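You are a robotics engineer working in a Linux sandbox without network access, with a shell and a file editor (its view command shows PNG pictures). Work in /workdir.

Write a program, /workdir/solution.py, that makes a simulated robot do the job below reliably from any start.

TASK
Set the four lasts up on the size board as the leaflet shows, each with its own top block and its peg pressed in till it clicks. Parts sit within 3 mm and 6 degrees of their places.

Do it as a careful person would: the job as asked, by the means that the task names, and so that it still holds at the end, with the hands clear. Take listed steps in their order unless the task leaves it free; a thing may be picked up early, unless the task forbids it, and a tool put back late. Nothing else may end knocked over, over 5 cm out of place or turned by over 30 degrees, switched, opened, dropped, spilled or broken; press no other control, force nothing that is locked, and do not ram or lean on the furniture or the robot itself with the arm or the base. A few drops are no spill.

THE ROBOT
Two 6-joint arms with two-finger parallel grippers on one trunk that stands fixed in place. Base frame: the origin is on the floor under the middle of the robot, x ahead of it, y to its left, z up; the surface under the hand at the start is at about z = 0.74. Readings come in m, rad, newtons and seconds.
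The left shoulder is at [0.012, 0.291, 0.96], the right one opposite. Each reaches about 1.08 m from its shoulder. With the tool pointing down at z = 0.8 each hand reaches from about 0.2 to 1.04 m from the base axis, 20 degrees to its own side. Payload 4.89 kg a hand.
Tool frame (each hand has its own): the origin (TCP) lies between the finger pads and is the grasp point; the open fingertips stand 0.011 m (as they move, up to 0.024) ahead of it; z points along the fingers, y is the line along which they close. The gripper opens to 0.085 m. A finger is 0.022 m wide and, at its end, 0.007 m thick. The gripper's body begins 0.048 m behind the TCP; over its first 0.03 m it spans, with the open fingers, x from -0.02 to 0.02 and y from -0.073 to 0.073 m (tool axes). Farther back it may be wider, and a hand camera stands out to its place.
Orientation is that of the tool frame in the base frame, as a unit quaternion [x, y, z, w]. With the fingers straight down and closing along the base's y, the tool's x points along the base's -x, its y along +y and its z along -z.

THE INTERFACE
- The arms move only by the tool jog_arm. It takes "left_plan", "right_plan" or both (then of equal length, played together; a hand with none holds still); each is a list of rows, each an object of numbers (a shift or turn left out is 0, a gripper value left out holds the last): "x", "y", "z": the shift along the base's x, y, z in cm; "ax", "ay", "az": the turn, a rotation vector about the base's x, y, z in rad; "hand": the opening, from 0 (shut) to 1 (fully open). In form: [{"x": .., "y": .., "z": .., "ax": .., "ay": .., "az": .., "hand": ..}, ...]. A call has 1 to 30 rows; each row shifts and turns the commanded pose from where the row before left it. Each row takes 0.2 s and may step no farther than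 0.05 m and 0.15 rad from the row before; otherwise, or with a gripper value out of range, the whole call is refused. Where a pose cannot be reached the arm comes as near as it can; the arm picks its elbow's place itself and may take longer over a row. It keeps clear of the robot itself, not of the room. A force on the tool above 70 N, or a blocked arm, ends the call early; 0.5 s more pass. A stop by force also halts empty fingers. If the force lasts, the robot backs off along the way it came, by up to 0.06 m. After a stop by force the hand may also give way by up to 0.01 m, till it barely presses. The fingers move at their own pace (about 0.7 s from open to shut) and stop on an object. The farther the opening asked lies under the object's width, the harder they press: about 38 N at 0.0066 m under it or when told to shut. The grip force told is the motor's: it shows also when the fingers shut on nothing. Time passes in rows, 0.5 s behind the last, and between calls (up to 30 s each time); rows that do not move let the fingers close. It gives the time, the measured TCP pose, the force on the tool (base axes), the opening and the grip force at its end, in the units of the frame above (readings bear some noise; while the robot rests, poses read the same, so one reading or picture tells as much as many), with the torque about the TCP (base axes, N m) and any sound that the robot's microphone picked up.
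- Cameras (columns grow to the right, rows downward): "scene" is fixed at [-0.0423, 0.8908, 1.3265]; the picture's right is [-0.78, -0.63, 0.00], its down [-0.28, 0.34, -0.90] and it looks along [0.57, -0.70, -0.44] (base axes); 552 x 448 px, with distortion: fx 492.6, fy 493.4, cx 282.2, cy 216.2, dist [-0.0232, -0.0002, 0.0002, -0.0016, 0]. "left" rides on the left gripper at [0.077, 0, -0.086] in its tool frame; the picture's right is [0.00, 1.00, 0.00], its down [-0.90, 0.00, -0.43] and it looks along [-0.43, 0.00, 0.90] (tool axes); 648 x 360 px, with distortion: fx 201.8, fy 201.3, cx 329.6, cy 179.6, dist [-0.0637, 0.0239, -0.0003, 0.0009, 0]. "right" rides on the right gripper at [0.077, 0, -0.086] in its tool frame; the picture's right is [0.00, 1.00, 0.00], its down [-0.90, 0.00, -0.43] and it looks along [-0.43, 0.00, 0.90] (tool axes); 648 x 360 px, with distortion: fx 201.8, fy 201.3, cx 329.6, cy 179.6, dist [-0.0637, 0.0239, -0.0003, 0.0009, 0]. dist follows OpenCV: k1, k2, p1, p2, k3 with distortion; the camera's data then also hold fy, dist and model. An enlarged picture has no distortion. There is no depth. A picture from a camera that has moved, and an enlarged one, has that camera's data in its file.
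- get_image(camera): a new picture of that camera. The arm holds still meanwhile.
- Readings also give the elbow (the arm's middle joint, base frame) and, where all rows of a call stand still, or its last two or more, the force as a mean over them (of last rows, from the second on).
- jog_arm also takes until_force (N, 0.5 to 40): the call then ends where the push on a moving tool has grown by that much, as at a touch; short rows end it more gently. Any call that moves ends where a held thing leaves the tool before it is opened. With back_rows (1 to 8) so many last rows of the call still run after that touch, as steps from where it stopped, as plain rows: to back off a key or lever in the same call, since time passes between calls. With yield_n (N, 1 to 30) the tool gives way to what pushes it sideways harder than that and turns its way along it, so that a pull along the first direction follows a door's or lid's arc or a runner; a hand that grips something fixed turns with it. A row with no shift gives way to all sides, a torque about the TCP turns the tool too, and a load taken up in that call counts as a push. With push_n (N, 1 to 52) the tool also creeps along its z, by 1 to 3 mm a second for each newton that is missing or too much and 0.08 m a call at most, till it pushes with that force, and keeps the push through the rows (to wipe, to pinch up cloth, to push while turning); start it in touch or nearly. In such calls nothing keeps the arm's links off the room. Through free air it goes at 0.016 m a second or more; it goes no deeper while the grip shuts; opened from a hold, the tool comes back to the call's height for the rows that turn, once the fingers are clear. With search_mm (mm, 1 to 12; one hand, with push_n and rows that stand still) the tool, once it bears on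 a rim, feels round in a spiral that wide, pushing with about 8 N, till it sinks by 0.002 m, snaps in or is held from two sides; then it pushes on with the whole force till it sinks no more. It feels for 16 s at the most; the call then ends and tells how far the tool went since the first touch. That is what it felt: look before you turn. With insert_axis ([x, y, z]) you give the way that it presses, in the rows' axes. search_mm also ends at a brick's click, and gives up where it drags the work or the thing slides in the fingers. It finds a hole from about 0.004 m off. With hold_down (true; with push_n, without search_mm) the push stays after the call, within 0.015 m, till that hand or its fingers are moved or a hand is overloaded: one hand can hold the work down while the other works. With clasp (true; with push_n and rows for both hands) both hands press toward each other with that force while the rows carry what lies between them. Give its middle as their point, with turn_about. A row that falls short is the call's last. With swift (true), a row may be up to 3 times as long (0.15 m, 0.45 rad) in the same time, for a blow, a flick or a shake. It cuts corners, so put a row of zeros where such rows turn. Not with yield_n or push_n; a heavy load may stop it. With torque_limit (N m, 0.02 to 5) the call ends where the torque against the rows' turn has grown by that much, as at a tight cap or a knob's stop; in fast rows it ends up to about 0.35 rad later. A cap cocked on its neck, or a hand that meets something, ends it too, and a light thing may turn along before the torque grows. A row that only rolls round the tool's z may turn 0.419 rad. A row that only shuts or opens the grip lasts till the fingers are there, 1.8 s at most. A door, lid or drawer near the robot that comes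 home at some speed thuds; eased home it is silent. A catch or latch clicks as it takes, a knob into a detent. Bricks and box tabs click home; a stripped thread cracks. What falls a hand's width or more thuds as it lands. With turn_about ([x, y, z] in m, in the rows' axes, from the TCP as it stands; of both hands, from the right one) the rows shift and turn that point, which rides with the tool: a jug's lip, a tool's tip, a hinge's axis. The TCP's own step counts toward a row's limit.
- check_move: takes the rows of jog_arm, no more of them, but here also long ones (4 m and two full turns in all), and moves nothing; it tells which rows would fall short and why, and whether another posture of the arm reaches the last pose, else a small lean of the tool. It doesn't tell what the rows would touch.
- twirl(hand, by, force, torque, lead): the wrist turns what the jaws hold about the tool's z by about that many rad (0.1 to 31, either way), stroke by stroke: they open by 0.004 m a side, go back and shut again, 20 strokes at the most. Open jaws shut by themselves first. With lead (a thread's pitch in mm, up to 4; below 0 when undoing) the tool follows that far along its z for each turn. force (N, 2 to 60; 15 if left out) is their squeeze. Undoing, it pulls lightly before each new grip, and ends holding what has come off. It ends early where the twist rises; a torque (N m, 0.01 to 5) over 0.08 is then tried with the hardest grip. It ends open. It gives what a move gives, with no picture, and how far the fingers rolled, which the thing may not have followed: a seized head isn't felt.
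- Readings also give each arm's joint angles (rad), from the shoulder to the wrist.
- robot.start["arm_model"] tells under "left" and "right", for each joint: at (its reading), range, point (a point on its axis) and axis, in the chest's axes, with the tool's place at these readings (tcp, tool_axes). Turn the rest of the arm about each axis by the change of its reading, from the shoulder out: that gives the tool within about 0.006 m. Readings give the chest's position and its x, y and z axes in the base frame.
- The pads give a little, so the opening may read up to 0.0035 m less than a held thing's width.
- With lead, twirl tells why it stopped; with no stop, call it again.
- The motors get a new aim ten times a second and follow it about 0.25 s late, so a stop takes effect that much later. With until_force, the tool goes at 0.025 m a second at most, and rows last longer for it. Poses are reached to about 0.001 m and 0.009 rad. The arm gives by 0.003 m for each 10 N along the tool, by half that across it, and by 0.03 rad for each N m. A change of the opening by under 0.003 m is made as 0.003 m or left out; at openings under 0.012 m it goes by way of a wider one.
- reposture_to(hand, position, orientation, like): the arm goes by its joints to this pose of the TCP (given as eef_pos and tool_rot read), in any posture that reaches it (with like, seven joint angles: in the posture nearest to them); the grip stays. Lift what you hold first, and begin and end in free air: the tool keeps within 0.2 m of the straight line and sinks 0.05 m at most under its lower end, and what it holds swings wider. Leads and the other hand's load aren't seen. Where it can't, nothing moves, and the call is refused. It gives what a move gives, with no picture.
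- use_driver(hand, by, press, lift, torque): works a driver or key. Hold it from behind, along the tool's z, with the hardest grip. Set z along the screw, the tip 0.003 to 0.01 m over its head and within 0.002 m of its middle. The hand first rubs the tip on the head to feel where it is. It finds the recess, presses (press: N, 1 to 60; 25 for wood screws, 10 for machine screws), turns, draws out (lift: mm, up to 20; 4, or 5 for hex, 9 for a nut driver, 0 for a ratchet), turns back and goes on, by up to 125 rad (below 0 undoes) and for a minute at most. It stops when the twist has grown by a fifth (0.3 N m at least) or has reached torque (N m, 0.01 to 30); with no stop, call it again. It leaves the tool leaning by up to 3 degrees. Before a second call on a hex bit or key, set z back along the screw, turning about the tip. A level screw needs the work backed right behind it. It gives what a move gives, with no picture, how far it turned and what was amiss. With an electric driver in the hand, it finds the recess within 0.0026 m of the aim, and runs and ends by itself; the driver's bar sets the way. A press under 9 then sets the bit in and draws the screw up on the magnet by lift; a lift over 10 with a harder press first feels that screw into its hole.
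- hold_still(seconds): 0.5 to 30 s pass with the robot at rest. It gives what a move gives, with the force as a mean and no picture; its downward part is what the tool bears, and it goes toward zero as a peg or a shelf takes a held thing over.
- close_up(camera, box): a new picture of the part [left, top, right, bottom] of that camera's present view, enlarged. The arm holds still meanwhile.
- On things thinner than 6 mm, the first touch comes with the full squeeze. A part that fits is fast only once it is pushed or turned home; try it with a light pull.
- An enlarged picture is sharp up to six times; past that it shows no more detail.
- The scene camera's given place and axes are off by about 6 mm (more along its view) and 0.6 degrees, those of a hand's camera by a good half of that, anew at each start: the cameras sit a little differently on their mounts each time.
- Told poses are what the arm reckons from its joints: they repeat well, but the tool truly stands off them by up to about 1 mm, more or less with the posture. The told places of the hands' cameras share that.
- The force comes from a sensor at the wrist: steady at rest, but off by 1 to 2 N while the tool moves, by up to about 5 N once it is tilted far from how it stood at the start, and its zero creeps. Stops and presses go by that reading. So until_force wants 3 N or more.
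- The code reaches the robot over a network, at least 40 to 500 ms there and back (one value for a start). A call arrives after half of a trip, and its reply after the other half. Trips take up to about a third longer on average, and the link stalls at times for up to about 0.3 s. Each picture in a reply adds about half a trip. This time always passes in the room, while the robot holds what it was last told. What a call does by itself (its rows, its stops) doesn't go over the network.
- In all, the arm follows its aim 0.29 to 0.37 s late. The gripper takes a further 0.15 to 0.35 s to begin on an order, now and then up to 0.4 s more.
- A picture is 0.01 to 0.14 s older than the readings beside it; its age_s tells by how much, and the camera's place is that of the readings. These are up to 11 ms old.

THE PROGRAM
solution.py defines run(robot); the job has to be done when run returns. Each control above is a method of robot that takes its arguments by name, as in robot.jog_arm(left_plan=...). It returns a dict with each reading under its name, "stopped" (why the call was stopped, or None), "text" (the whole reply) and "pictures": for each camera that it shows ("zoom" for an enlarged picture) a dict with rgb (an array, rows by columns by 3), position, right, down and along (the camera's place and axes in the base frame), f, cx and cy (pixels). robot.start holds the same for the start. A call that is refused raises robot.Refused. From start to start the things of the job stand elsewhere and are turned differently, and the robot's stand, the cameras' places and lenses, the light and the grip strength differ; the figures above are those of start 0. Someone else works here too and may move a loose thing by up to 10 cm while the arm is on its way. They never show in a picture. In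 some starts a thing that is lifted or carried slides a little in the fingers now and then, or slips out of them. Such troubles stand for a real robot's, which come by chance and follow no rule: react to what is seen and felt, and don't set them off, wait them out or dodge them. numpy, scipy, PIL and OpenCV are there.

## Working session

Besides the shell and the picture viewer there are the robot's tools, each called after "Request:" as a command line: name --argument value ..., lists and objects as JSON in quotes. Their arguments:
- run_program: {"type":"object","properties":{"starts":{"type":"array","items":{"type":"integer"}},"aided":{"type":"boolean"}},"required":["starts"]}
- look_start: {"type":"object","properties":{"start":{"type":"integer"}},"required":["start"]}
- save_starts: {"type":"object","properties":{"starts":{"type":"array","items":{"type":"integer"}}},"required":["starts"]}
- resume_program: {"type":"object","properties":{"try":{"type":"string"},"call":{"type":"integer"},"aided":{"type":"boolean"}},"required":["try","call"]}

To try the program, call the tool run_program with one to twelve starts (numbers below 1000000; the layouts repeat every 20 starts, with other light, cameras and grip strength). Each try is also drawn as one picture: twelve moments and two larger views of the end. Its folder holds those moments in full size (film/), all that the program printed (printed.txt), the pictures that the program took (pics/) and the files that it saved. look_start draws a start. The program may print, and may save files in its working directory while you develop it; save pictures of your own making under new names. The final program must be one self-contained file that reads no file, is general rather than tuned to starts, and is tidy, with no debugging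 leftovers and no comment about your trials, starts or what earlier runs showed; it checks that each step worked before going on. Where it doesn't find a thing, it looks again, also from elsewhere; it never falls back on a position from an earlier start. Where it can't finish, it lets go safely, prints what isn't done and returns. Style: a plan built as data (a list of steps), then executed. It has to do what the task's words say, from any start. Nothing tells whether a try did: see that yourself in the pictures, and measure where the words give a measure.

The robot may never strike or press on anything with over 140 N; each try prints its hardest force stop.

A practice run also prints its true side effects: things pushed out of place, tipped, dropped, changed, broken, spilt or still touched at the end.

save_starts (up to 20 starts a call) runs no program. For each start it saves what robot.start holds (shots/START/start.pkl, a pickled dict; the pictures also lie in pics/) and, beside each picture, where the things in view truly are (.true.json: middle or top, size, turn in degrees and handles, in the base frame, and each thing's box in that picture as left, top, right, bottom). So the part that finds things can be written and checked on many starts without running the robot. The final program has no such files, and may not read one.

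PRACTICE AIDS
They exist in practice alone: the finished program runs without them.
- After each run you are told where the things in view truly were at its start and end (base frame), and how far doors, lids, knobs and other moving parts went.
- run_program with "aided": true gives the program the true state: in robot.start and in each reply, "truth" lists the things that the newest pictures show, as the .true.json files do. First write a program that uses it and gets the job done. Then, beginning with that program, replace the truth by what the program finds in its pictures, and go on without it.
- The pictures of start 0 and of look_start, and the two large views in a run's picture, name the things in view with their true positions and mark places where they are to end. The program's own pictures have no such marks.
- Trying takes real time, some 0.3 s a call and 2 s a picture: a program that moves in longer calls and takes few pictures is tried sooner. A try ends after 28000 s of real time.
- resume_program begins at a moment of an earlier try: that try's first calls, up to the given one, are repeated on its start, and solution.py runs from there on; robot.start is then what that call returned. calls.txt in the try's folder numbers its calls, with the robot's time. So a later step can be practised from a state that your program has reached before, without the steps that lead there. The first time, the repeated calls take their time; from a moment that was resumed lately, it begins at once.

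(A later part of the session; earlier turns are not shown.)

Request:
run_program --starts '[200,201,202,203,204,205,206,207,208,209]'

```text
start 200: the program ran to its end; ended at 783 s after 351 calls; force stops 0; side effects: none; picture: runs/035_start200/film.png
truly, at the start (base frame, m): red-toed last middle [0.497, -0.225, 0.77], turned -43.0 degrees; red-striped top block middle [0.782, 0.526, 0.758], turned 90.0 degrees; yellow-toed last middle [0.701, 0.301, 0.773], turned -17.0 degrees; yellow-striped top block middle [0.744, -0.307, 0.759], turned 172.0 degrees; blue-toed last middle [0.859, -0.414, 0.775], turned 65.0 degrees; blue-striped top block middle [0.669, 0.579, 0.761], turned -155.0 degrees; white-toed last middle [0.481, 0.445, 0.778], turned -14.0 degrees; white-striped top block middle [0.703, -0.201, 0.762], turned 105.0 degrees; locking peg middle [0.754, 0.441, 0.746], turned -85.0 degrees; locking peg middle [0.543, -0.376, 0.746], turned 119.0 degrees; locking peg middle [0.639, -0.393, 0.778], turned -90.0 degrees; locking peg middle [0.695, 0.473, 0.78], turned -90.0 degrees; last leaflet middle [0.925, 0.026, 0.873], turned -92.0 degrees
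truly, at the end (base frame, m): red-toed last middle [0.625, 0.172, 0.78], turned 0.0 degrees; red-striped top block middle [0.62, 0.173, 0.792], turned 0.0 degrees; yellow-toed last middle [0.631, 0.086, 0.783], turned 0.0 degrees; yellow-striped top block middle [0.625, 0.087, 0.796], turned 0.0 degrees; blue-toed last middle [0.638, -0.001, 0.785], turned 0.0 degrees; blue-striped top block middle [0.631, 0.0, 0.8], turned 0.0 degrees; white-toed last middle [0.644, -0.092, 0.788], turned 0.0 degrees; white-striped top block middle [0.638, -0.09, 0.803], turned 1.0 degrees; locking peg middle [0.607, 0.174, 0.795], turned -162.0 degrees; locking peg middle [0.611, 0.088, 0.798], turned -81.0 degrees; locking peg middle [0.616, 0.001, 0.802], turned 163.0 degrees; locking peg middle [0.621, -0.089, 0.806], turned 112.0 degrees

start 201: the program ran to its end; ended at 896 s after 375 calls; force stops 0; side effects: none; picture: runs/035_start201/film.png
truly, at the start (base frame, m): red-toed last middle [0.354, -0.42, 0.77], turned -116.0 degrees; red-striped top block middle [0.435, 0.447, 0.758], turned 10.0 degrees; yellow-toed last middle [0.617, 0.174, 0.773], turned 16.0 degrees; yellow-striped top block middle [0.825, -0.467, 0.759], turned 116.0 degrees; blue-toed last middle [0.523, -0.296, 0.775], turned -5.0 degrees; blue-striped top block middle [0.745, 0.418, 0.761], turned 58.0 degrees; white-toed last middle [0.404, 0.238, 0.778], turned -148.0 degrees; white-striped top block middle [0.724, -0.403, 0.762], turned -156.0 degrees; locking peg middle [0.843, 0.326, 0.746], turned -96.0 degrees; locking peg middle [0.622, -0.398, 0.746], turned -48.0 degrees; locking peg middle [0.589, -0.493, 0.778], turned -90.0 degrees; locking peg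 middle [0.645, 0.373, 0.78], turned -90.0 degrees; last leaflet middle [0.837, -0.07, 0.873], turned -87.0 degrees
truly, at the end (base frame, m): red-toed last middle [0.575, 0.072, 0.78], turned 0.0 degrees; red-striped top block middle [0.57, 0.074, 0.792], turned 0.0 degrees; yellow-toed last middle [0.581, -0.013, 0.783], turned 0.0 degrees; yellow-striped top block middle [0.575, -0.012, 0.796], turned 0.0 degrees; blue-toed last middle [0.588, -0.102, 0.785], turned 0.0 degrees; blue-striped top block middle [0.582, -0.101, 0.8], turned 0.0 degrees; white-toed last middle [0.595, -0.191, 0.788], turned 0.0 degrees; white-striped top block middle [0.588, -0.189, 0.803], turned 0.0 degrees; locking peg middle [0.556, 0.074, 0.795], turned -162.0 degrees; locking peg middle [0.56, -0.011, 0.798], turned -176.0 degrees; locking peg middle [0.566, -0.1, 0.802], turned -66.0 degrees; locking peg middle [0.571, -0.189, 0.806], turned 146.0 degrees

start 202: the program ran to its end; ended at 825 s after 379 calls; force stops 0; side effects: none; picture: runs/035_start202/film.png
truly, at the start (base frame, m): red-toed last middle [0.674, -0.278, 0.77], turned -6.0 degrees; red-striped top block middle [0.88, 0.382, 0.758], turned 3.0 degrees; yellow-toed last middle [0.475, 0.281, 0.773], turned 8.0 degrees; yellow-striped top block middle [0.694, -0.18, 0.759], turned 17.0 degrees; blue-toed last middle [0.481, -0.183, 0.775], turned 11.0 degrees; blue-striped top block middle [0.846, 0.291, 0.761], turned 95.0 degrees; white-toed last middle [0.564, 0.39, 0.778], turned 8.0 degrees; white-striped top block middle [0.729, -0.389, 0.762], turned 160.0 degrees; locking peg middle [0.71, 0.5, 0.746], turned 9.0 degrees; locking peg middle [0.559, -0.451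, 0.746], turned 48.0 degrees; locking peg middle [0.589, -0.393, 0.778], turned -90.0 degrees; locking peg middle [0.645, 0.473, 0.78], turned -90.0 degrees; last leaflet middle [0.855, -0.002, 0.873], turned -89.0 degrees
truly, at the end (base frame, m): red-toed last middle [0.574, 0.172, 0.78], turned 0.0 degrees; red-striped top block middle [0.57, 0.173, 0.792], turned -1.0 degrees; yellow-toed last middle [0.581, 0.086, 0.783], turned 0.0 degrees; yellow-striped top block middle [0.575, 0.088, 0.796], turned 0.0 degrees; blue-toed last middle [0.588, -0.001, 0.785], turned 0.0 degrees; blue-striped top block middle [0.581, 0.0, 0.8], turned 0.0 degrees; white-toed last middle [0.594, -0.092, 0.788], turned 0.0 degrees; white-striped top block middle [0.587, -0.09, 0.803], turned 0.0 degrees; locking peg middle [0.556, 0.174, 0.795], turned 175.0 degrees; locking peg middle [0.561, 0.088, 0.799], turned -97.0 degrees; locking peg middle [0.566, 0.001, 0.802], turned -124.0 degrees; locking peg middle [0.57, -0.09, 0.806], turned -177.0 degrees

start 203: the program ran to its end; ended at 732 s after 348 calls; force stops 0; side effects: none; picture: runs/035_start203/film.png
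truly, at the start (base frame, m): red-toed last middle [0.802, -0.274, 0.77], turned 136.0 degrees; red-striped top block middle [0.787, 0.414, 0.758], turned 44.0 degrees; yellow-toed last middle [0.506, 0.339, 0.773], turned 2.0 degrees; yellow-striped top block middle [0.646, -0.431, 0.759], turned -150.0 degrees; blue-toed last middle [0.492, -0.224, 0.775], turned -167.0 degrees; blue-striped top block middle [0.611, 0.618, 0.761], turned 85.0 degrees; white-toed last middle [0.605, 0.431, 0.778], turned -2.0 degrees; white-striped top block middle [0.666, -0.24, 0.762], turned -5.0 degrees; locking peg middle [0.504, 0.521, 0.746], turned 163.0 degrees; locking peg middle [0.524, -0.378, 0.746], turned 162.0 degrees; locking peg middle [0.589, -0.343, 0.778], turned -90.0 degrees; locking peg middle [0.645, 0.523, 0.78], turned -90.0 degrees; last leaflet middle [0.872, 0.073, 0.873], turned -90.0 degrees
truly, at the end (base frame, m): red-toed last middle [0.575, 0.222, 0.78], turned 0.0 degrees; red-striped top block middle [0.57, 0.223, 0.792], turned 0.0 degrees; yellow-toed last middle [0.582, 0.136, 0.783], turned 0.0 degrees; yellow-striped top block middle [0.576, 0.137, 0.796], turned 1.0 degrees; blue-toed last middle [0.588, 0.048, 0.785], turned 0.0 degrees; blue-striped top block middle [0.582, 0.05, 0.8], turned 0.0 degrees; white-toed last middle [0.595, -0.042, 0.788], turned 0.0 degrees; white-striped top block middle [0.588, -0.04, 0.803], turned 0.0 degrees; locking peg middle [0.556, 0.224, 0.795], turned -163.0 degrees; locking peg middle [0.561, 0.138, 0.798], turned -75.0 degrees; locking peg middle [0.566, 0.05, 0.802], turned -162.0 degrees; locking peg middle [0.571, -0.039, 0.806], turned 153.0 degrees

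start 204: the program ran to its end; ended at 735 s after 374 calls; force stops 0; side effects: none; picture: runs/035_start204/film.png
truly, at the start (base frame, m): red-toed last middle [0.506, -0.231, 0.77], turned -12.0 degrees; red-striped top block middle [0.707, 0.633, 0.758], turned 80.0 degrees; yellow-toed last middle [0.485, 0.326, 0.773], turned 177.0 degrees; yellow-striped top block middle [0.727, -0.374, 0.759], turned -46.0 degrees; blue-toed last middle [0.606, -0.126, 0.775], turned -179.0 degrees; blue-striped top block middle [0.708, 0.346, 0.761], turned -127.0 degrees; white-toed last middle [0.69, 0.449, 0.778], turned 2.0 degrees; white-striped top block middle [0.546, -0.449, 0.762], turned 21.0 degrees; locking peg middle [0.54, 0.466, 0.746], turned 70.0 degrees; locking peg middle [0.763, -0.189, 0.746], turned 75.0 degrees; locking peg middle [0.589, -0.343, 0.778], turned -90.0 degrees; locking peg middle [0.645, 0.523, 0.78], turned -90.0 degrees; last leaflet middle [0.876, 0.1, 0.873], turned -90.0 degrees
truly, at the end (base frame, m): red-toed last middle [0.574, 0.221, 0.78], turned 0.0 degrees; red-striped top block middle [0.569, 0.222, 0.792], turned 0.0 degrees; yellow-toed last middle [0.581, 0.137, 0.783], turned 0.0 degrees; yellow-striped top block middle [0.576, 0.138, 0.796], turned -1.0 degrees; blue-toed last middle [0.587, 0.048, 0.785], turned -1.0 degrees; blue-striped top block middle [0.582, 0.049, 0.8], turned 0.0 degrees; white-toed last middle [0.594, -0.042, 0.788], turned 0.0 degrees; white-striped top block middle [0.588, -0.04, 0.803], turned 0.0 degrees; locking peg middle [0.556, 0.223, 0.795], turned -161.0 degrees; locking peg middle [0.561, 0.139, 0.798], turned -119.0 degrees; locking peg middle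 [0.565, 0.05, 0.802], turned -165.0 degrees; locking peg middle [0.57, -0.04, 0.806], turned 123.0 degrees
Setback: the fingers missed the white top block

start 205: the program ran to its end; ended at 572 s after 280 calls; force stops 2, the hardest at 391 N; side effects: none; picture: runs/035_start205/film.png
truly, at the start (base frame, m): red-toed last middle [0.43, -0.347, 0.77], turned -92.0 degrees; red-striped top block middle [0.616, 0.572, 0.758], turned -84.0 degrees; yellow-toed last middle [0.531, 0.327, 0.773], turned -1.0 degrees; yellow-striped top block middle [0.726, -0.395, 0.759], turned -76.0 degrees; blue-toed last middle [0.556, -0.203, 0.775], turned -6.0 degrees; blue-striped top block middle [0.744, 0.348, 0.761], turned 44.0 degrees; white-toed last middle [0.468, 0.487, 0.778], turned 119.0 degrees; white-striped top block middle [0.555, -0.484, 0.762], turned -48.0 degrees; locking peg middle [0.656, 0.317, 0.746], turned -145.0 degrees; locking peg middle [0.695, -0.145, 0.746], turned -168.0 degrees; locking peg middle [0.589, -0.393, 0.778], turned -90.0 degrees; locking peg middle [0.645, 0.473, 0.78], turned -90.0 degrees; last leaflet middle [0.869, 0.053, 0.873], turned -93.0 degrees
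truly, at the end (base frame, m): red-toed last middle [0.576, 0.172, 0.78], turned 0.0 degrees; red-striped top block middle [0.467, 0.536, 0.758], turned 87.0 degrees; yellow-toed last middle [0.582, 0.087, 0.783], turned 0.0 degrees; yellow-striped top block middle [0.576, 0.089, 0.796], turned 0.0 degrees; blue-toed last middle [0.587, -0.001, 0.785], turned 1.0 degrees; blue-striped top block middle [0.582, 0.0, 0.8], turned 1.0 degrees; white-toed last middle [0.595, -0.092, 0.788], turned 0.0 degrees; white-striped top block middle [0.588, -0.09, 0.803], turned 0.0 degrees; locking peg middle [0.656, 0.317, 0.746], turned -145.0 degrees; locking peg middle [0.695, -0.145, 0.746], turned -168.0 degrees; locking peg middle [0.589, -0.393, 0.778], turned -90.0 degrees; locking peg middle [0.645, 0.473, 0.78], turned -90.0 degrees
Setback: the left hand did not get where it was sent (stopped in row 8 (left hand): the held thing left the tool; the commanded pose is now the measured one)
Setback: the left hand did not get where it was sent (stopped in row 4 (left hand): the held thing left the tool; the commanded pose is now the measured one)
Setback: the left hand did not get where it was sent (stopped in row 7 (left hand): the held thing left the tool; the commanded pose is now the measured one)
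Setback: the left hand did not get where it was sent (stopped in row 1 (left hand): the force on the tool passed its limit at 70 N (the readings are from after the stop); the commanded pose is now the measured one)
Setback: the left hand did not get where it was sent (None)
Setback: the left hand did not get where it was sent (None)
Setback: the left hand did not get where it was sent (None)
Setback: the left hand did not get where it was sent (None)
Setback: the left hand did not get where it was sent (None)
Setback: the left hand did not get where it was sent (None)
Setback: the left hand did not get where it was sent (None)
Setback: the left hand did not get where it was sent (None)
Not done: set the red top block in its place
Not done: set the white peg in its place
Not done: press the white peg in till it clicks
Not done: set the blue peg in its place
Not done: press the blue peg in till it clicks
Not done: set the yellow peg in its place
Not done: press the yellow peg in till it clicks
Not done: set the red peg in its place
Not done: press the red peg in till it clicks
Not done: look the board over

start 206: the program ran to its end; ended at 837 s after 376 calls; force stops 0; side effects: none; picture: runs/035_start206/film.png
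truly, at the start (base frame, m): red-toed last middle [0.515, -0.441, 0.77], turned 84.0 degrees; red-striped top block middle [0.824, 0.227, 0.758], turned -102.0 degrees; yellow-toed last middle [0.591, 0.227, 0.773], turned 5.0 degrees; yellow-striped top block middle [0.749, -0.401, 0.759], turned -111.0 degrees; blue-toed last middle [0.582, -0.263, 0.775], turned -172.0 degrees; blue-striped top block middle [0.876, 0.328, 0.761], turned -40.0 degrees; white-toed last middle [0.584, 0.389, 0.778], turned 130.0 degrees; white-striped top block middle [0.73, -0.301, 0.762], turned 100.0 degrees; locking peg middle [0.766, 0.118, 0.746], turned 7.0 degrees; locking peg middle [0.619, -0.373, 0.746], turned -102.0 degrees; locking peg middle [0.639, -0.443, 0.778], turned -90.0 degrees; locking peg middle [0.695, 0.423, 0.78], turned -90.0 degrees; last leaflet middle [0.904, -0.06, 0.873], turned -87.0 degrees
truly, at the end (base frame, m): red-toed last middle [0.625, 0.122, 0.78], turned -1.0 degrees; red-striped top block middle [0.62, 0.123, 0.792], turned -1.0 degrees; yellow-toed last middle [0.631, 0.036, 0.783], turned 1.0 degrees; yellow-striped top block middle [0.625, 0.037, 0.796], turned 0.0 degrees; blue-toed last middle [0.637, -0.051, 0.785], turned 0.0 degrees; blue-striped top block middle [0.631, -0.05, 0.8], turned 0.0 degrees; white-toed last middle [0.644, -0.142, 0.788], turned 0.0 degrees; white-striped top block middle [0.637, -0.141, 0.803], turned 0.0 degrees; locking peg middle [0.606, 0.124, 0.795], turned 129.0 degrees; locking peg middle [0.611, 0.038, 0.798], turned -99.0 degrees; locking peg middle [0.615, -0.049, 0.802], turned -176.0 degrees; locking peg middle [0.62, -0.14, 0.806], turned 121.0 degrees

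start 207: the program ran to its end; ended at 783 s after 359 calls; force stops 0; side effects: none; picture: runs/035_start207/film.png
truly, at the start (base frame, m): red-toed last middle [0.647, -0.305, 0.77], turned 4.0 degrees; red-striped top block middle [0.889, 0.298, 0.758], turned -85.0 degrees; yellow-toed last middle [0.479, 0.232, 0.773], turned 5.0 degrees; yellow-striped top block middle [0.719, -0.385, 0.759], turned -11.0 degrees; blue-toed last middle [0.465, -0.258, 0.775], turned -4.0 degrees; blue-striped top block middle [0.802, 0.438, 0.761], turned -106.0 degrees; white-toed last middle [0.592, 0.337, 0.778], turned -8.0 degrees; white-striped top block middle [0.807, -0.303, 0.762], turned -161.0 degrees; locking peg middle [0.806, 0.278, 0.746], turned 64.0 degrees; locking peg middle [0.545, -0.392, 0.746], turned -58.0 degrees; locking peg middle [0.589, -0.443, 0.778], turned -90.0 degrees; locking peg middle [0.645, 0.423, 0.78], turned -90.0 degrees; last leaflet middle [0.844, -0.008, 0.873], turned -90.0 degrees
truly, at the end (base frame, m): red-toed last middle [0.575, 0.122, 0.78], turned 0.0 degrees; red-striped top block middle [0.57, 0.123, 0.792], turned 0.0 degrees; yellow-toed last middle [0.581, 0.037, 0.783], turned 1.0 degrees; yellow-striped top block middle [0.575, 0.037, 0.796], turned 0.0 degrees; blue-toed last middle [0.587, -0.051, 0.785], turned 0.0 degrees; blue-striped top block middle [0.581, -0.05, 0.8], turned 0.0 degrees; white-toed last middle [0.595, -0.141, 0.788], turned 0.0 degrees; white-striped top block middle [0.588, -0.14, 0.803], turned 0.0 degrees; locking peg middle [0.556, 0.124, 0.795], turned 38.0 degrees; locking peg middle [0.561, 0.039, 0.798], turned -98.0 degrees; locking peg middle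 [0.565, -0.049, 0.802], turned -37.0 degrees; locking peg middle [0.571, -0.139, 0.806], turned 146.0 degrees
Setback: the red last is not where it was

start 208: the program ran to its end; ended at 1036 s after 451 calls; force stops 0; side effects: none; picture: runs/035_start208/film.png
truly, at the start (base frame, m): red-toed last middle [0.685, -0.354, 0.77], turned 159.0 degrees; red-striped top block middle [0.829, 0.033, 0.758], turned -43.0 degrees; yellow-toed last middle [0.697, 0.251, 0.773], turned -6.0 degrees; yellow-striped top block middle [0.937, -0.435, 0.759], turned -158.0 degrees; blue-toed last middle [0.683, -0.246, 0.775], turned 0.0 degrees; blue-striped top block middle [0.837, 0.197, 0.761], turned -96.0 degrees; white-toed last middle [0.905, 0.361, 0.778], turned -102.0 degrees; white-striped top block middle [0.919, -0.296, 0.762], turned 141.0 degrees; locking peg middle [0.565, 0.398, 0.746], turned 13.0 degrees; locking peg middle [0.855, -0.417, 0.746], turned -9.0 degrees; locking peg middle [0.689, -0.443, 0.778], turned -90.0 degrees; locking peg middle [0.745, 0.423, 0.78], turned -90.0 degrees; last leaflet middle [0.976, -0.01, 0.873], turned -90.0 degrees
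truly, at the end (base frame, m): red-toed last middle [0.674, 0.122, 0.78], turned 0.0 degrees; red-striped top block middle [0.669, 0.123, 0.792], turned 1.0 degrees; yellow-toed last middle [0.681, 0.037, 0.783], turned 0.0 degrees; yellow-striped top block middle [0.675, 0.038, 0.796], turned 0.0 degrees; blue-toed last middle [0.689, -0.051, 0.785], turned 0.0 degrees; blue-striped top block middle [0.682, -0.05, 0.8], turned 1.0 degrees; white-toed last middle [0.694, -0.141, 0.788], turned 0.0 degrees; white-striped top block middle [0.688, -0.139, 0.803], turned 0.0 degrees; locking peg middle [0.656, 0.123, 0.795], turned -161.0 degrees; locking peg middle [0.66, 0.039, 0.799], turned -53.0 degrees; locking peg middle [0.666, -0.049, 0.802], turned 76.0 degrees; locking peg middle [0.671, -0.139, 0.806], turned -179.0 degrees
Setback: the left hand did not get where it was sent (stopped in row 16 (left hand): the held thing left the tool; the commanded pose is now the measured one)
Setback: the left hand did not get where it was sent (stopped in row 7 (left hand): the held thing left the tool; the commanded pose is now the measured one)
Setback: the red last is not where it was
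Setback: the left hand did not get where it was sent (stopped in row 22 (left hand): the held thing left the tool; the commanded pose is now the measured one)
Setback: the right hand did not get where it was sent (stopped in row 7 (right hand): the held thing left the tool; the commanded pose is now the measured one)

start 209: the program ran to its end; ended at 727 s after 354 calls; force stops 0; side effects: none; picture: runs/035_start209/film.png
truly, at the start (base frame, m): red-toed last middle [0.717, -0.308, 0.77], turned 0.0 degrees; red-striped top block middle [0.659, 0.568, 0.758], turned -58.0 degrees; yellow-toed last middle [0.744, 0.295, 0.773], turned 168.0 degrees; yellow-striped top block middle [0.713, -0.462, 0.759], turned -146.0 degrees; blue-toed last middle [0.686, -0.211, 0.775], turned 6.0 degrees; blue-striped top block middle [0.917, 0.492, 0.761], turned 39.0 degrees; white-toed last middle [0.671, 0.426, 0.778], turned -17.0 degrees; white-striped top block middle [0.954, -0.194, 0.762], turned -72.0 degrees; locking peg middle [0.833, 0.468, 0.746], turned -72.0 degrees; locking peg middle [0.599, -0.311, 0.746], turned -121.0 degrees; locking peg middle [0.739, -0.393, 0.778], turned -90.0 degrees; locking peg middle [0.795, 0.473, 0.78], turned -90.0 degrees
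truly, at the end (base frame, m): red-toed last middle [0.724, 0.173, 0.78], turned 0.0 degrees; red-striped top block middle [0.719, 0.173, 0.792], turned 0.0 degrees; yellow-toed last middle [0.731, 0.087, 0.783], turned 0.0 degrees; yellow-striped top block middle [0.726, 0.088, 0.796], turned 0.0 degrees; blue-toed last middle [0.738, -0.002, 0.785], turned 0.0 degrees; blue-striped top block middle [0.732, 0.0, 0.8], turned -1.0 degrees; white-toed last middle [0.745, -0.091, 0.788], turned 0.0 degrees; white-striped top block middle [0.739, -0.09, 0.803], turned 0.0 degrees; locking peg middle [0.706, 0.174, 0.795], turned -162.0 degrees; locking peg middle [0.71, 0.089, 0.799], turned -95.0 degrees; locking peg middle [0.716, 0.001, 0.802], turned -123.0 degrees; locking peg middle [0.721, -0.089, 0.806], turned -152.0 degrees
```

```bash
cd /workdir; ls runs | tail -15; ls runs/035_start205; cat runs/035_start205/printed.txt | cut -c1-200; wc -l src/*.py
```

```text
034_start124
034_start125
034_start127
034_start128
034_start131
035_start200
035_start201
035_start202
035_start203
035_start204
035_start205
035_start206
035_start207
035_start208
035_start209
calls.txt
film
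film.png
pics
printed.txt
solution.py
Setback: the left hand did not get where it was sent (stopped in row 8 (left hand): the held thing left the tool; the commanded pose is now the measured one)
Setback: the left hand did not get where it was sent (stopped in row 4 (left hand): the held thing left the tool; the commanded pose is now the measured one)
Setback: the left hand did not get where it was sent (stopped in row 7 (left hand): the held thing left the tool; the commanded pose is now the measured one)
Setback: the left hand did not get where it was sent (stopped in row 1 (left hand): the force on the tool passed its limit at 70 N (the readings are from after the stop); the commanded pose is now the
Setback: the left hand did not get where it was sent (None)
Setback: the left hand did not get where it was sent (None)
Setback: the left hand did not get where it was sent (None)
Setback: the left hand did not get where it was sent (None)
Setback: the left hand did not get where it was sent (None)
Setback: the left hand did not get where it was sent (None)
Setback: the left hand did not get where it was sent (None)
Setback: the left hand did not get where it was sent (None)
Not done: set the red top block in its place
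Not done: set the white peg in its place
Not done: press the white peg in till it clicks
Not done: set the blue peg in its place
Not done: press the blue peg in till it clicks
Not done: set the yellow peg in its place
Not done: press the yellow peg in till it clicks
Not done: set the red peg in its place
Not done: press the red peg in till it clicks
Not done: look the board over
   82 src/a_head.py
  104 src/b1_shape.py
   27 src/b2_table.py
  121 src/b3_parts.py
   46 src/b4_hand.py
  155 src/c_view.py
  161 src/d_fit.py
  172 src/e_arm.py
   86 src/f_things.py
  229 src/g_parts.py
  159 src/h_plan.py
  215 src/i_scene.py
  270 src/j_job.py
 1827 total
```

```bash
cd /workdir; cat src/e_arm.py src/h_plan.py
```

```text
# ---------------------------------------------------------------- one arm

class Setback(Exception):
    """Something did not go as planned; the step is to be looked at and tried again."""


ROLL_LIMIT, STRETCH_LIMIT, FLATTEST = 2.9, 0.985, -0.4
ROW_SHIFT, ROW_TURN, MOST_ROWS = 0.045, 0.14, 30
TOUCH, GIVE = 6, 0.3 * MM    # the force of a touch, and how far the arm gives for each newton


class Arm:
    """An arm with its hand and hand camera: where it is, what it can reach, and its plain moves."""

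    def __init__(self, robot, side):
        self.robot, self.side, self.outward = robot, side, 1 if side == "left" else -1
        model = robot.start["arm_model"][side]
        joints, across = np.add(model["point"], robot.start["chest position"]), np.array(model["axis"][1])
        self.base, self.offset = joints[0], (joints[6] - joints[0]) @ across
        self.span = np.linalg.norm(np.cross(np.diff(joints[[1, 3, 4]], axis=0), across), axis=1).sum()
        self.wrist_link = abs((joints[6] - joints[5]) @ model["axis"][5])
        self.tool_link = abs(np.subtract(model["tcp"], model["point"][5]) @ model["axis"][6])
        self.clicks = 0    # how many have been heard during its moves
        self.note(robot.start)
        self.wide = View(robot.start["pictures"][side])
        self.lens_readings = [inverse(self.pose) @ self.wide.told]
        self.mount, self.balance = np.eye(4), colour_balance(self.wide)
        self.load = self.grip = self.hold = None    # the part in the hand, how it was taken, its pose in the tool frame

    def note(self, reply):
        self.reply = reply
        self.pose = frame(reply[self.side + "_eef_pos"], Rotation.from_quat(reply[self.side + "_tool_rot"]).as_matrix())
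        self.opening = max(reply[self.side + "_opening"], 0)
        self.force = np.array(reply.get(self.side + "_mean force", reply[self.side + "_contact_force"]))
        self.clicks += any(word in reply["text"].partition("heard:")[2] for word in ("snap", "click"))

    # reach

    def wrist(self, position, axis):
        """The wrist's centre, the direction of the link that leads to it, and the elbow's axis."""
        centre = position - self.tool_link * axis
        x, y, _ = centre - self.base
        azimuth = math.atan2(y, x) - math.asin(self.offset / max(math.hypot(x, y), abs(self.offset)))
        cosine, sine = math.cos(azimuth), math.sin(azimuth)
        link = np.array([-axis[2] * cosine, -axis[2] * sine, axis[0] * cosine + axis[1] * sine])
        return centre, link / (math.hypot(*link) or 1), np.array([-sine, cosine, 0])

    def wrist_corners(self, pose):
        centre, ahead, across = self.wrist(pose[:3, 3], pose[:3, 2])
        return centre - self.wrist_link * ahead - self.offset * np.array([[0], [0.5], [1]]) * across

    def roll(self, pose):
        ahead = self.wrist(pose[:3, 3], pose[:3, 2])[1]
        return math.atan2(-ahead @ pose[:3, 1], -ahead @ pose[:3, 0])

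    def rolled(self, position, axis, roll):
        ahead = self.wrist(position, axis)[1]
        x = -np.cos(roll) * ahead - np.sin(roll) * np.cross(ahead, axis)
        return frame(position, np.stack([x, np.cross(axis, x), axis], axis=1))

    def stretch(self, pose):
        return math.dist(self.wrist_corners(pose)[-1], self.base) / self.span

    def intrusion(self, pose):
        """How far the wrist or the hand lies in the space that the robot needs for its trunk and shoulders."""
        hand, own, other = pose[:2, 3], self.base[:2], self.base[:2] * (1, -1)
        wrist = hand - self.tool_link * pose[:2, 2]
        return max(0, 0.17 - wrist[0], 0.29 - math.dist(wrist, own), 0.38 - math.dist(wrist, other),
                   0.22 - hand[0], 0.22 - math.dist(hand, own), 0.3 - math.dist(hand, other))

    def reaches(self, pose):
        return (pose[2, 2] < FLATTEST and not self.intrusion(pose)
                and self.stretch(pose) < STRETCH_LIMIT and abs(self.roll(pose)) < ROLL_LIMIT)

    def body(self, pose, opening):
        """Points on the hand and the wrist."""
        wrist = self.wrist_corners(pose)[:, None] + WRIST_BALL
        return np.vstack([place(pose, hand_points(round(opening, 3))), *wrist])

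    def bulk(self, pose, opening):
        """Points on the hand, the wrist and what the hand holds."""
        body = self.body(pose, opening)
        return np.vstack([body, place(pose @ self.hold, self.load.shape.skin)]) if self.load else body

    def line(self, start, end, shift=ROW_SHIFT):
        """Poses from start (left out) to end, a row apart, with the wrist rolling within its range."""
        rolls, count = (self.roll(start), self.roll(end)), 0
        while True:
            count += 1 + count // 6
            poses = [self.rolled(start[:3, 3] * (1 - part) + end[:3, 3] * part,
                                 unit(start[:3, 2] * (1 - part) + end[:3, 2] * part),
                                 rolls[0] * (1 - part) + rolls[1] * part) for part in np.linspace(0, 1, count + 1)]
            steps = np.array([difference(a, b) for a, b in zip(poses, poses[1:])])
            if np.all(np.linalg.norm(steps.reshape(-1, 2, 3), axis=2) <= (shift, ROW_TURN)):
                return poses[1:]

    # moves

    def jog(self, rows, **options):
        """Plays the rows; tells whether something stopped the hand."""
        for first in range(0, len(rows), MOST_ROWS):
            self.note(self.robot.jog_arm(**{self.side + "_plan": rows[first:first + MOST_ROWS]}, **options))
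            if self.reply["stopped"]:
                return True
        return False

    def rows(self, poses):
        steps = [difference(a, b) * (100, 100, 100, 1, 1, 1) for a, b in zip([self.pose] + poses, poses)]
        return [dict(zip(("x", "y", "z", "ax", "ay", "az"), step.tolist())) for step in steps]

    def go(self, *waypoints, shift=ROW_SHIFT):
        """Through free air by way of the waypoints; it rests for a row at one that is named twice."""
        poses = [pose for leg in zip((self.pose,) + waypoints, waypoints) for pose in self.line(*leg, shift)]
        for _ in range(2):
            if self.jog(self.rows(poses + poses[-1:])):
                break
            miss = difference(self.pose, waypoints[-1])
            if np.linalg.norm(miss[:3]) < 2.5 * MM and np.linalg.norm(miss[3:]) < 0.025:
                self.pose = waypoints[-1]    # a small step is made more exactly than it is read
                return
            if np.linalg.norm(miss[:3]) > 0.03:
                break
            poses = self.line(self.pose, waypoints[-1], shift)
        raise Setback(f"the {self.side} hand did not get where it was sent ({self.reply['stopped']})")

    def feel(self, offset, force=TOUCH, shift=5 * MM):
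        """Slowly in a straight line; tells whether the hand touched something on the way."""
        count = math.ceil(np.linalg.norm(offset) / shift)
        return self.jog(count * [dict(zip("xyz", (100 * offset / count).tolist()))], until_force=force)

    def bear_down(self, force, neutral):
        """One step down, short enough not to press with more than that force. Sideways, the hand gives way
        so that the force comes back to the neutral reading."""
        step = np.r_[np.clip(0.8 * GIVE * (self.force - neutral)[:2], -1.5 * MM, 1.5 * MM),
                     -min((force - self.force[2]) * GIVE, 6 * MM)]
        self.jog(3 * [dict(zip("xyz", (100 * step / 3).tolist()))] + 2 * [{}])

    def rise(self, height):
        self.go(shifted(self.pose, height * Z), shift=0.02)

    def open_to(self, opening):
        self.jog([{"hand": float(np.clip(opening / FULL_OPENING, 0, 1))}])

    # camera

    @property
    def lens(self):
        """The camera's told pose in the tool frame, as the mean of the readings."""
        readings = np.array(self.lens_readings)
        return frame(readings[:, :3, 3].mean(axis=0), Rotation.from_matrix(readings[:, :3, :3]).mean().as_matrix())

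    def viewpoint(self, target, distance, bearing, lean=0.0):
        """The pose that shows the target clear of the fingers; the camera is on the side opposite to bearing."""
        tool = frame(rotation=turn(bearing * Z) @ turn(-lean * Y) @ DOWN)
        camera = tool @ self.lens
        return shifted(tool, target - camera[:3, 3] - distance * camera[:3, :3] @ unit(np.array([0, -0.3, 1])))

    def picture(self, points):
        """An enlarged picture of the part of the view that holds the points."""
        self.wide.pose = self.pose @ self.lens @ self.mount
        pixels = np.clip(self.wide.project(points), 0, self.wide.size)
        low, high = pixels.min(axis=0), pixels.max(axis=0)
        half = self.wide.size * np.clip(((high - low) / self.wide.size).max(), 1 / 6, 1) / 2
        middle = np.clip((low + high) / 2, half, self.wide.size - half)
        reply = self.robot.close_up(camera=self.side, box=np.r_[middle - half, middle + half].round(1).tolist())
        view = View(reply["pictures"]["zoom"], self.mount, self.balance)
        self.lens_readings.append(inverse(self.pose) @ view.told)
        self.pose = view.tool = view.told @ inverse(self.lens)
        view.fingers = finger_boxes(self.opening)
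        return view


# ---------------------------------------------------------------- choosing grips and routes

Pick = namedtuple("Pick", "cost arm grip opening")
Move = namedtuple("Move", "cost pick release")    # release: the part's pose as the hand lets go
cost_of = operator.attrgetter("cost")
YAWS = np.radians(range(0, 360, 45))
HOVER, RELEASE_GAP = 0.07, 10 * MM
SPARES = ((18 * MM, 0), (12 * MM, 0.5), (7 * MM, 1.5))    # how much wider than a part to open, and the cost
CRUISE, CARRY = 0.125, 0.04    # heights over the table of an empty hand and of a load


class Relief:
    """The heights of the things and the wall as seen from above, widened by one margin after another."""
    LOW, HIGH, CELL = np.array([0.1, -0.9]), np.array([1.3, 0.9]), 1.5 * MM
    MARGINS = (1, 2, 5, 8)    # cells

    def __init__(self, board, things):
        heights = np.zeros(self.cells(self.HIGH)[::-1] + 1, np.float32)
        for thing in things:
            corners = thing.points[thing.shape.faces[thing.shape.normals @ thing.pose[2, :3] > 0]]
            corners = corners[np.argsort(corners[:, :, 2].max(axis=1))]
            layer = np.zeros_like(heights)
            for cells, top in zip(self.cells(corners), corners[:, :, 2].max(axis=1)):
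                cv2.fillConvexPoly(layer, cells, float(top))
            heights = np.maximum(heights, layer)
        cv2.fillConvexPoly(heights, self.cells(place(board.pose, rectangle(TABLE_HIGH[0], 2, -1, 1))), 2.0)
        self.layers, heights = [], heights - self.CELL
        for margin in self.MARGINS:
            heights = cv2.dilate(heights, disc_kernel(2 * margin + 1)) + margin * self.CELL
            self.layers.append(np.maximum(heights, TABLE))

    def cells(self, points):
        return np.int32(np.rint((np.clip(points[..., :2], self.LOW, self.HIGH) - self.LOW) / self.CELL))

    def under(self, points):
        """For each margin, the height at each point."""
        column, row = self.cells(points).T
        return np.array([layer[row, column] for layer in self.layers])

    def room(self, points):
        """How many of the margins the points keep, there and all the way up; 0 where they touch."""
        return np.all(points[:, 2] > self.under(points), axis=1).sum()


def strain(arm, pose):
    """The cost to the arm of coming down to a pose from above; infinite where that can't be done."""
    above = shifted(pose, (HOVER + 0.03) * Z)
    if not (arm.reaches(pose) and arm.reaches(above)):
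        return np.inf
    return (2 * math.acos(min(-pose[2, 2], 1)) ** 3 + 15 * max(arm.stretch(above) - 0.9, 0)
            + 2 * max(abs(arm.roll(pose)) - 2.5, 0) + 2 * max(-arm.outward * pose[1, 3], 0))


def crowding(arm, pose, opening, relief):
    """The cost of the hand's nearness to the things as it comes down to a pose; infinite where it touches."""
    return (np.inf, 3, 1, 0, 0)[relief.room(arm.body(pose, opening))]


def picks(arms, part, pose, relief):
    """The ways to take a part that lies at a pose, the best first."""
    found = []
    for arm, grip in itertools.product(arms, part.grips(pose)):
        cost = grip.cost + strain(arm, pose @ grip.onto) + part.misgivings(arm, grip)
        if cost < np.inf:
            found.append(min((Pick(cost + extra + crowding(arm, pose @ grip.onto, grip.width + spare, relief),
                                   arm, grip, grip.width + spare) for spare, extra in SPARES), key=cost_of))
    return sorted((pick for pick in found if pick.cost < np.inf), key=cost_of)


def best_move(choices, releases, relief):
    """The best pair of a pick and a release (pose, extra cost); its cost is infinite if there is none.
    The fingers have to close about level at the release, so that neither is left under the part."""
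    best, poses = Move(np.inf, None, None), np.array([pose for pose, _ in releases])
    for pick in choices:
        tools = poses @ pick.grip.held
        for k in np.flatnonzero((tools[:, 2, 2] < FLATTEST) & (np.abs(tools[:, 2, 1]) < 0.5)):
            cost = pick.cost + releases[k][1]
            if cost < best.cost and (cost := cost + strain(pick.arm, tools[k])) < best.cost:
                cost += max(crowding(pick.arm, tools[k], pick.grip.width + gap, relief) for gap in (0, RELEASE_GAP))
                best = min(best, Move(cost, pick, poses[k]), key=cost_of)
    return best


def free_spots(board, part, near, relief):
    """Places on the table with room for the part whichever way it points, the nearest first."""
    grid = place(board.pose, [(x, y, 0) for x in np.arange(-0.1, 0.3, 0.05) for y in np.arange(-0.5, 0.51, 0.05)])
    disc = np.vstack([circle(MM * Z, radius, 40) for radius in np.linspace(0, part.shape.radius + 0.03, 8)])
    spots = []
    for spot in sorted(grid, key=lambda spot: np.linalg.norm(spot - near)):
        if relief.room(spot + disc) >= 3 and all(np.linalg.norm(spot - other) > 0.07 for other in spots):
            spots.append(spot)
    return spots


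def stopover_move(arms, choices, part, near, board, relief):
    """The best move to a free place on the table: upright, so that one more move seats the part,
    or else lying so that one more move stands it up."""
    best, (upright, *fallen) = Move(np.inf, None, None), part.stopovers()

    def placings(spot, ways):
        return [[(frame(spot, turn(yaw * Z)) @ pose, cost) for pose, cost in way] for way in ways for yaw in YAWS]

    def bettered(best, options, goals, extra):
        for releases in options:
            first = best_move(choices, releases, relief)
            if first.cost + 2 * extra < best.cost:
                second = best_move(picks(arms, part, releases[0][0], relief), goals, relief)
                best = min(best, first._replace(cost=first.cost + extra + min(second.cost, 50)), key=cost_of)
        return best

    for count, spot in enumerate(free_spots(board, part, near, relief)[:8]):
        if count >= 2 and best.cost < 15 * count:
            break
        standing = placings(spot, [upright])
        best = bettered(best, standing, part.goals(), 0)
        if best.cost > 22 and best_move(choices, sum(standing, []), relief).cost > 18:
            best = bettered(best, placings(spot, fallen), sum(standing, []), 5)
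    return best


def lifted_path(arm, waypoints, opening, relief, layer, floor):
    """The path through the waypoints, lifted in one hump as far as a layer of the relief and a least height
    over the table demand, and its cost. A load costs by how far it could fall and whether onto something."""
    path = waypoints[:1] + [pose for leg in zip(waypoints, waypoints[1:]) for pose in arm.line(*leg, 0.03)]
    bulks = [arm.bulk(pose, opening) for pose in path]
    own = np.array([pose[2, 3] for pose in path])
    lifts = [(np.maximum(relief.under(bulk)[layer], TABLE + floor) - bulk[:, 2]).max() for bulk in bulks]
    needed = maximum_filter1d(own + np.maximum(lifts, 0), 3)
    heights = np.minimum(np.maximum.accumulate(needed), np.maximum.accumulate(needed[::-1])[::-1])
    path = [shifted(pose, lift * Z) for pose, lift in zip(path, heights - own)]
    if heights.max() > 1.4 or max(map(arm.stretch, path)) > STRETCH_LIMIT + 0.008:
        return np.inf, path
    cost = np.sum(heights - TABLE) + 50 * sum(map(arm.intrusion, path))
    if arm.load:
        cost += 0.5 * np.sum(relief.under(np.array([pose[:3, 3] for pose in path]))[-1] > TABLE + 0.045)
    return cost, path


def best_route(arm, goal, opening, board, relief):
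    """Poses that lead over the things from straight above the hand to straight above the goal:
    straight there, a little nearer to the shoulder, or round by the near side of the board."""
    def drawn_in(pose):
        return shifted(pose, 0.04 * unit((arm.base - pose[:3, 3]) * (1, 1, 0)))

    def within(pose, near, far):
        return shifted(pose, (np.clip(pose[0, 3], near, far) - pose[0, 3]) * X)

    ends, edge = (arm.pose, goal), board.pose[0, 3]
    detours = [[], [drawn_in(pose) for pose in ends], [within(pose, 0.45, edge + 0.12) for pose in ends]]
    if arm.load:
        detours += [[within(pose, 0, edge - gap) for pose in ends[first:]] for gap in (0.05, 0.11) for first in (0, 1)]
    for layer, floor in ((3, CRUISE), (3, CARRY), (2, CARRY), (0, 0))[bool(arm.load):]:
        cost, path = min((lifted_path(arm, [arm.pose, *detour, goal], opening, relief, layer, floor)
                          for detour in detours), key=operator.itemgetter(0))
        if cost < np.inf:
            return path
    raise Setback(f"there is no free way for the {arm.side} hand")
```

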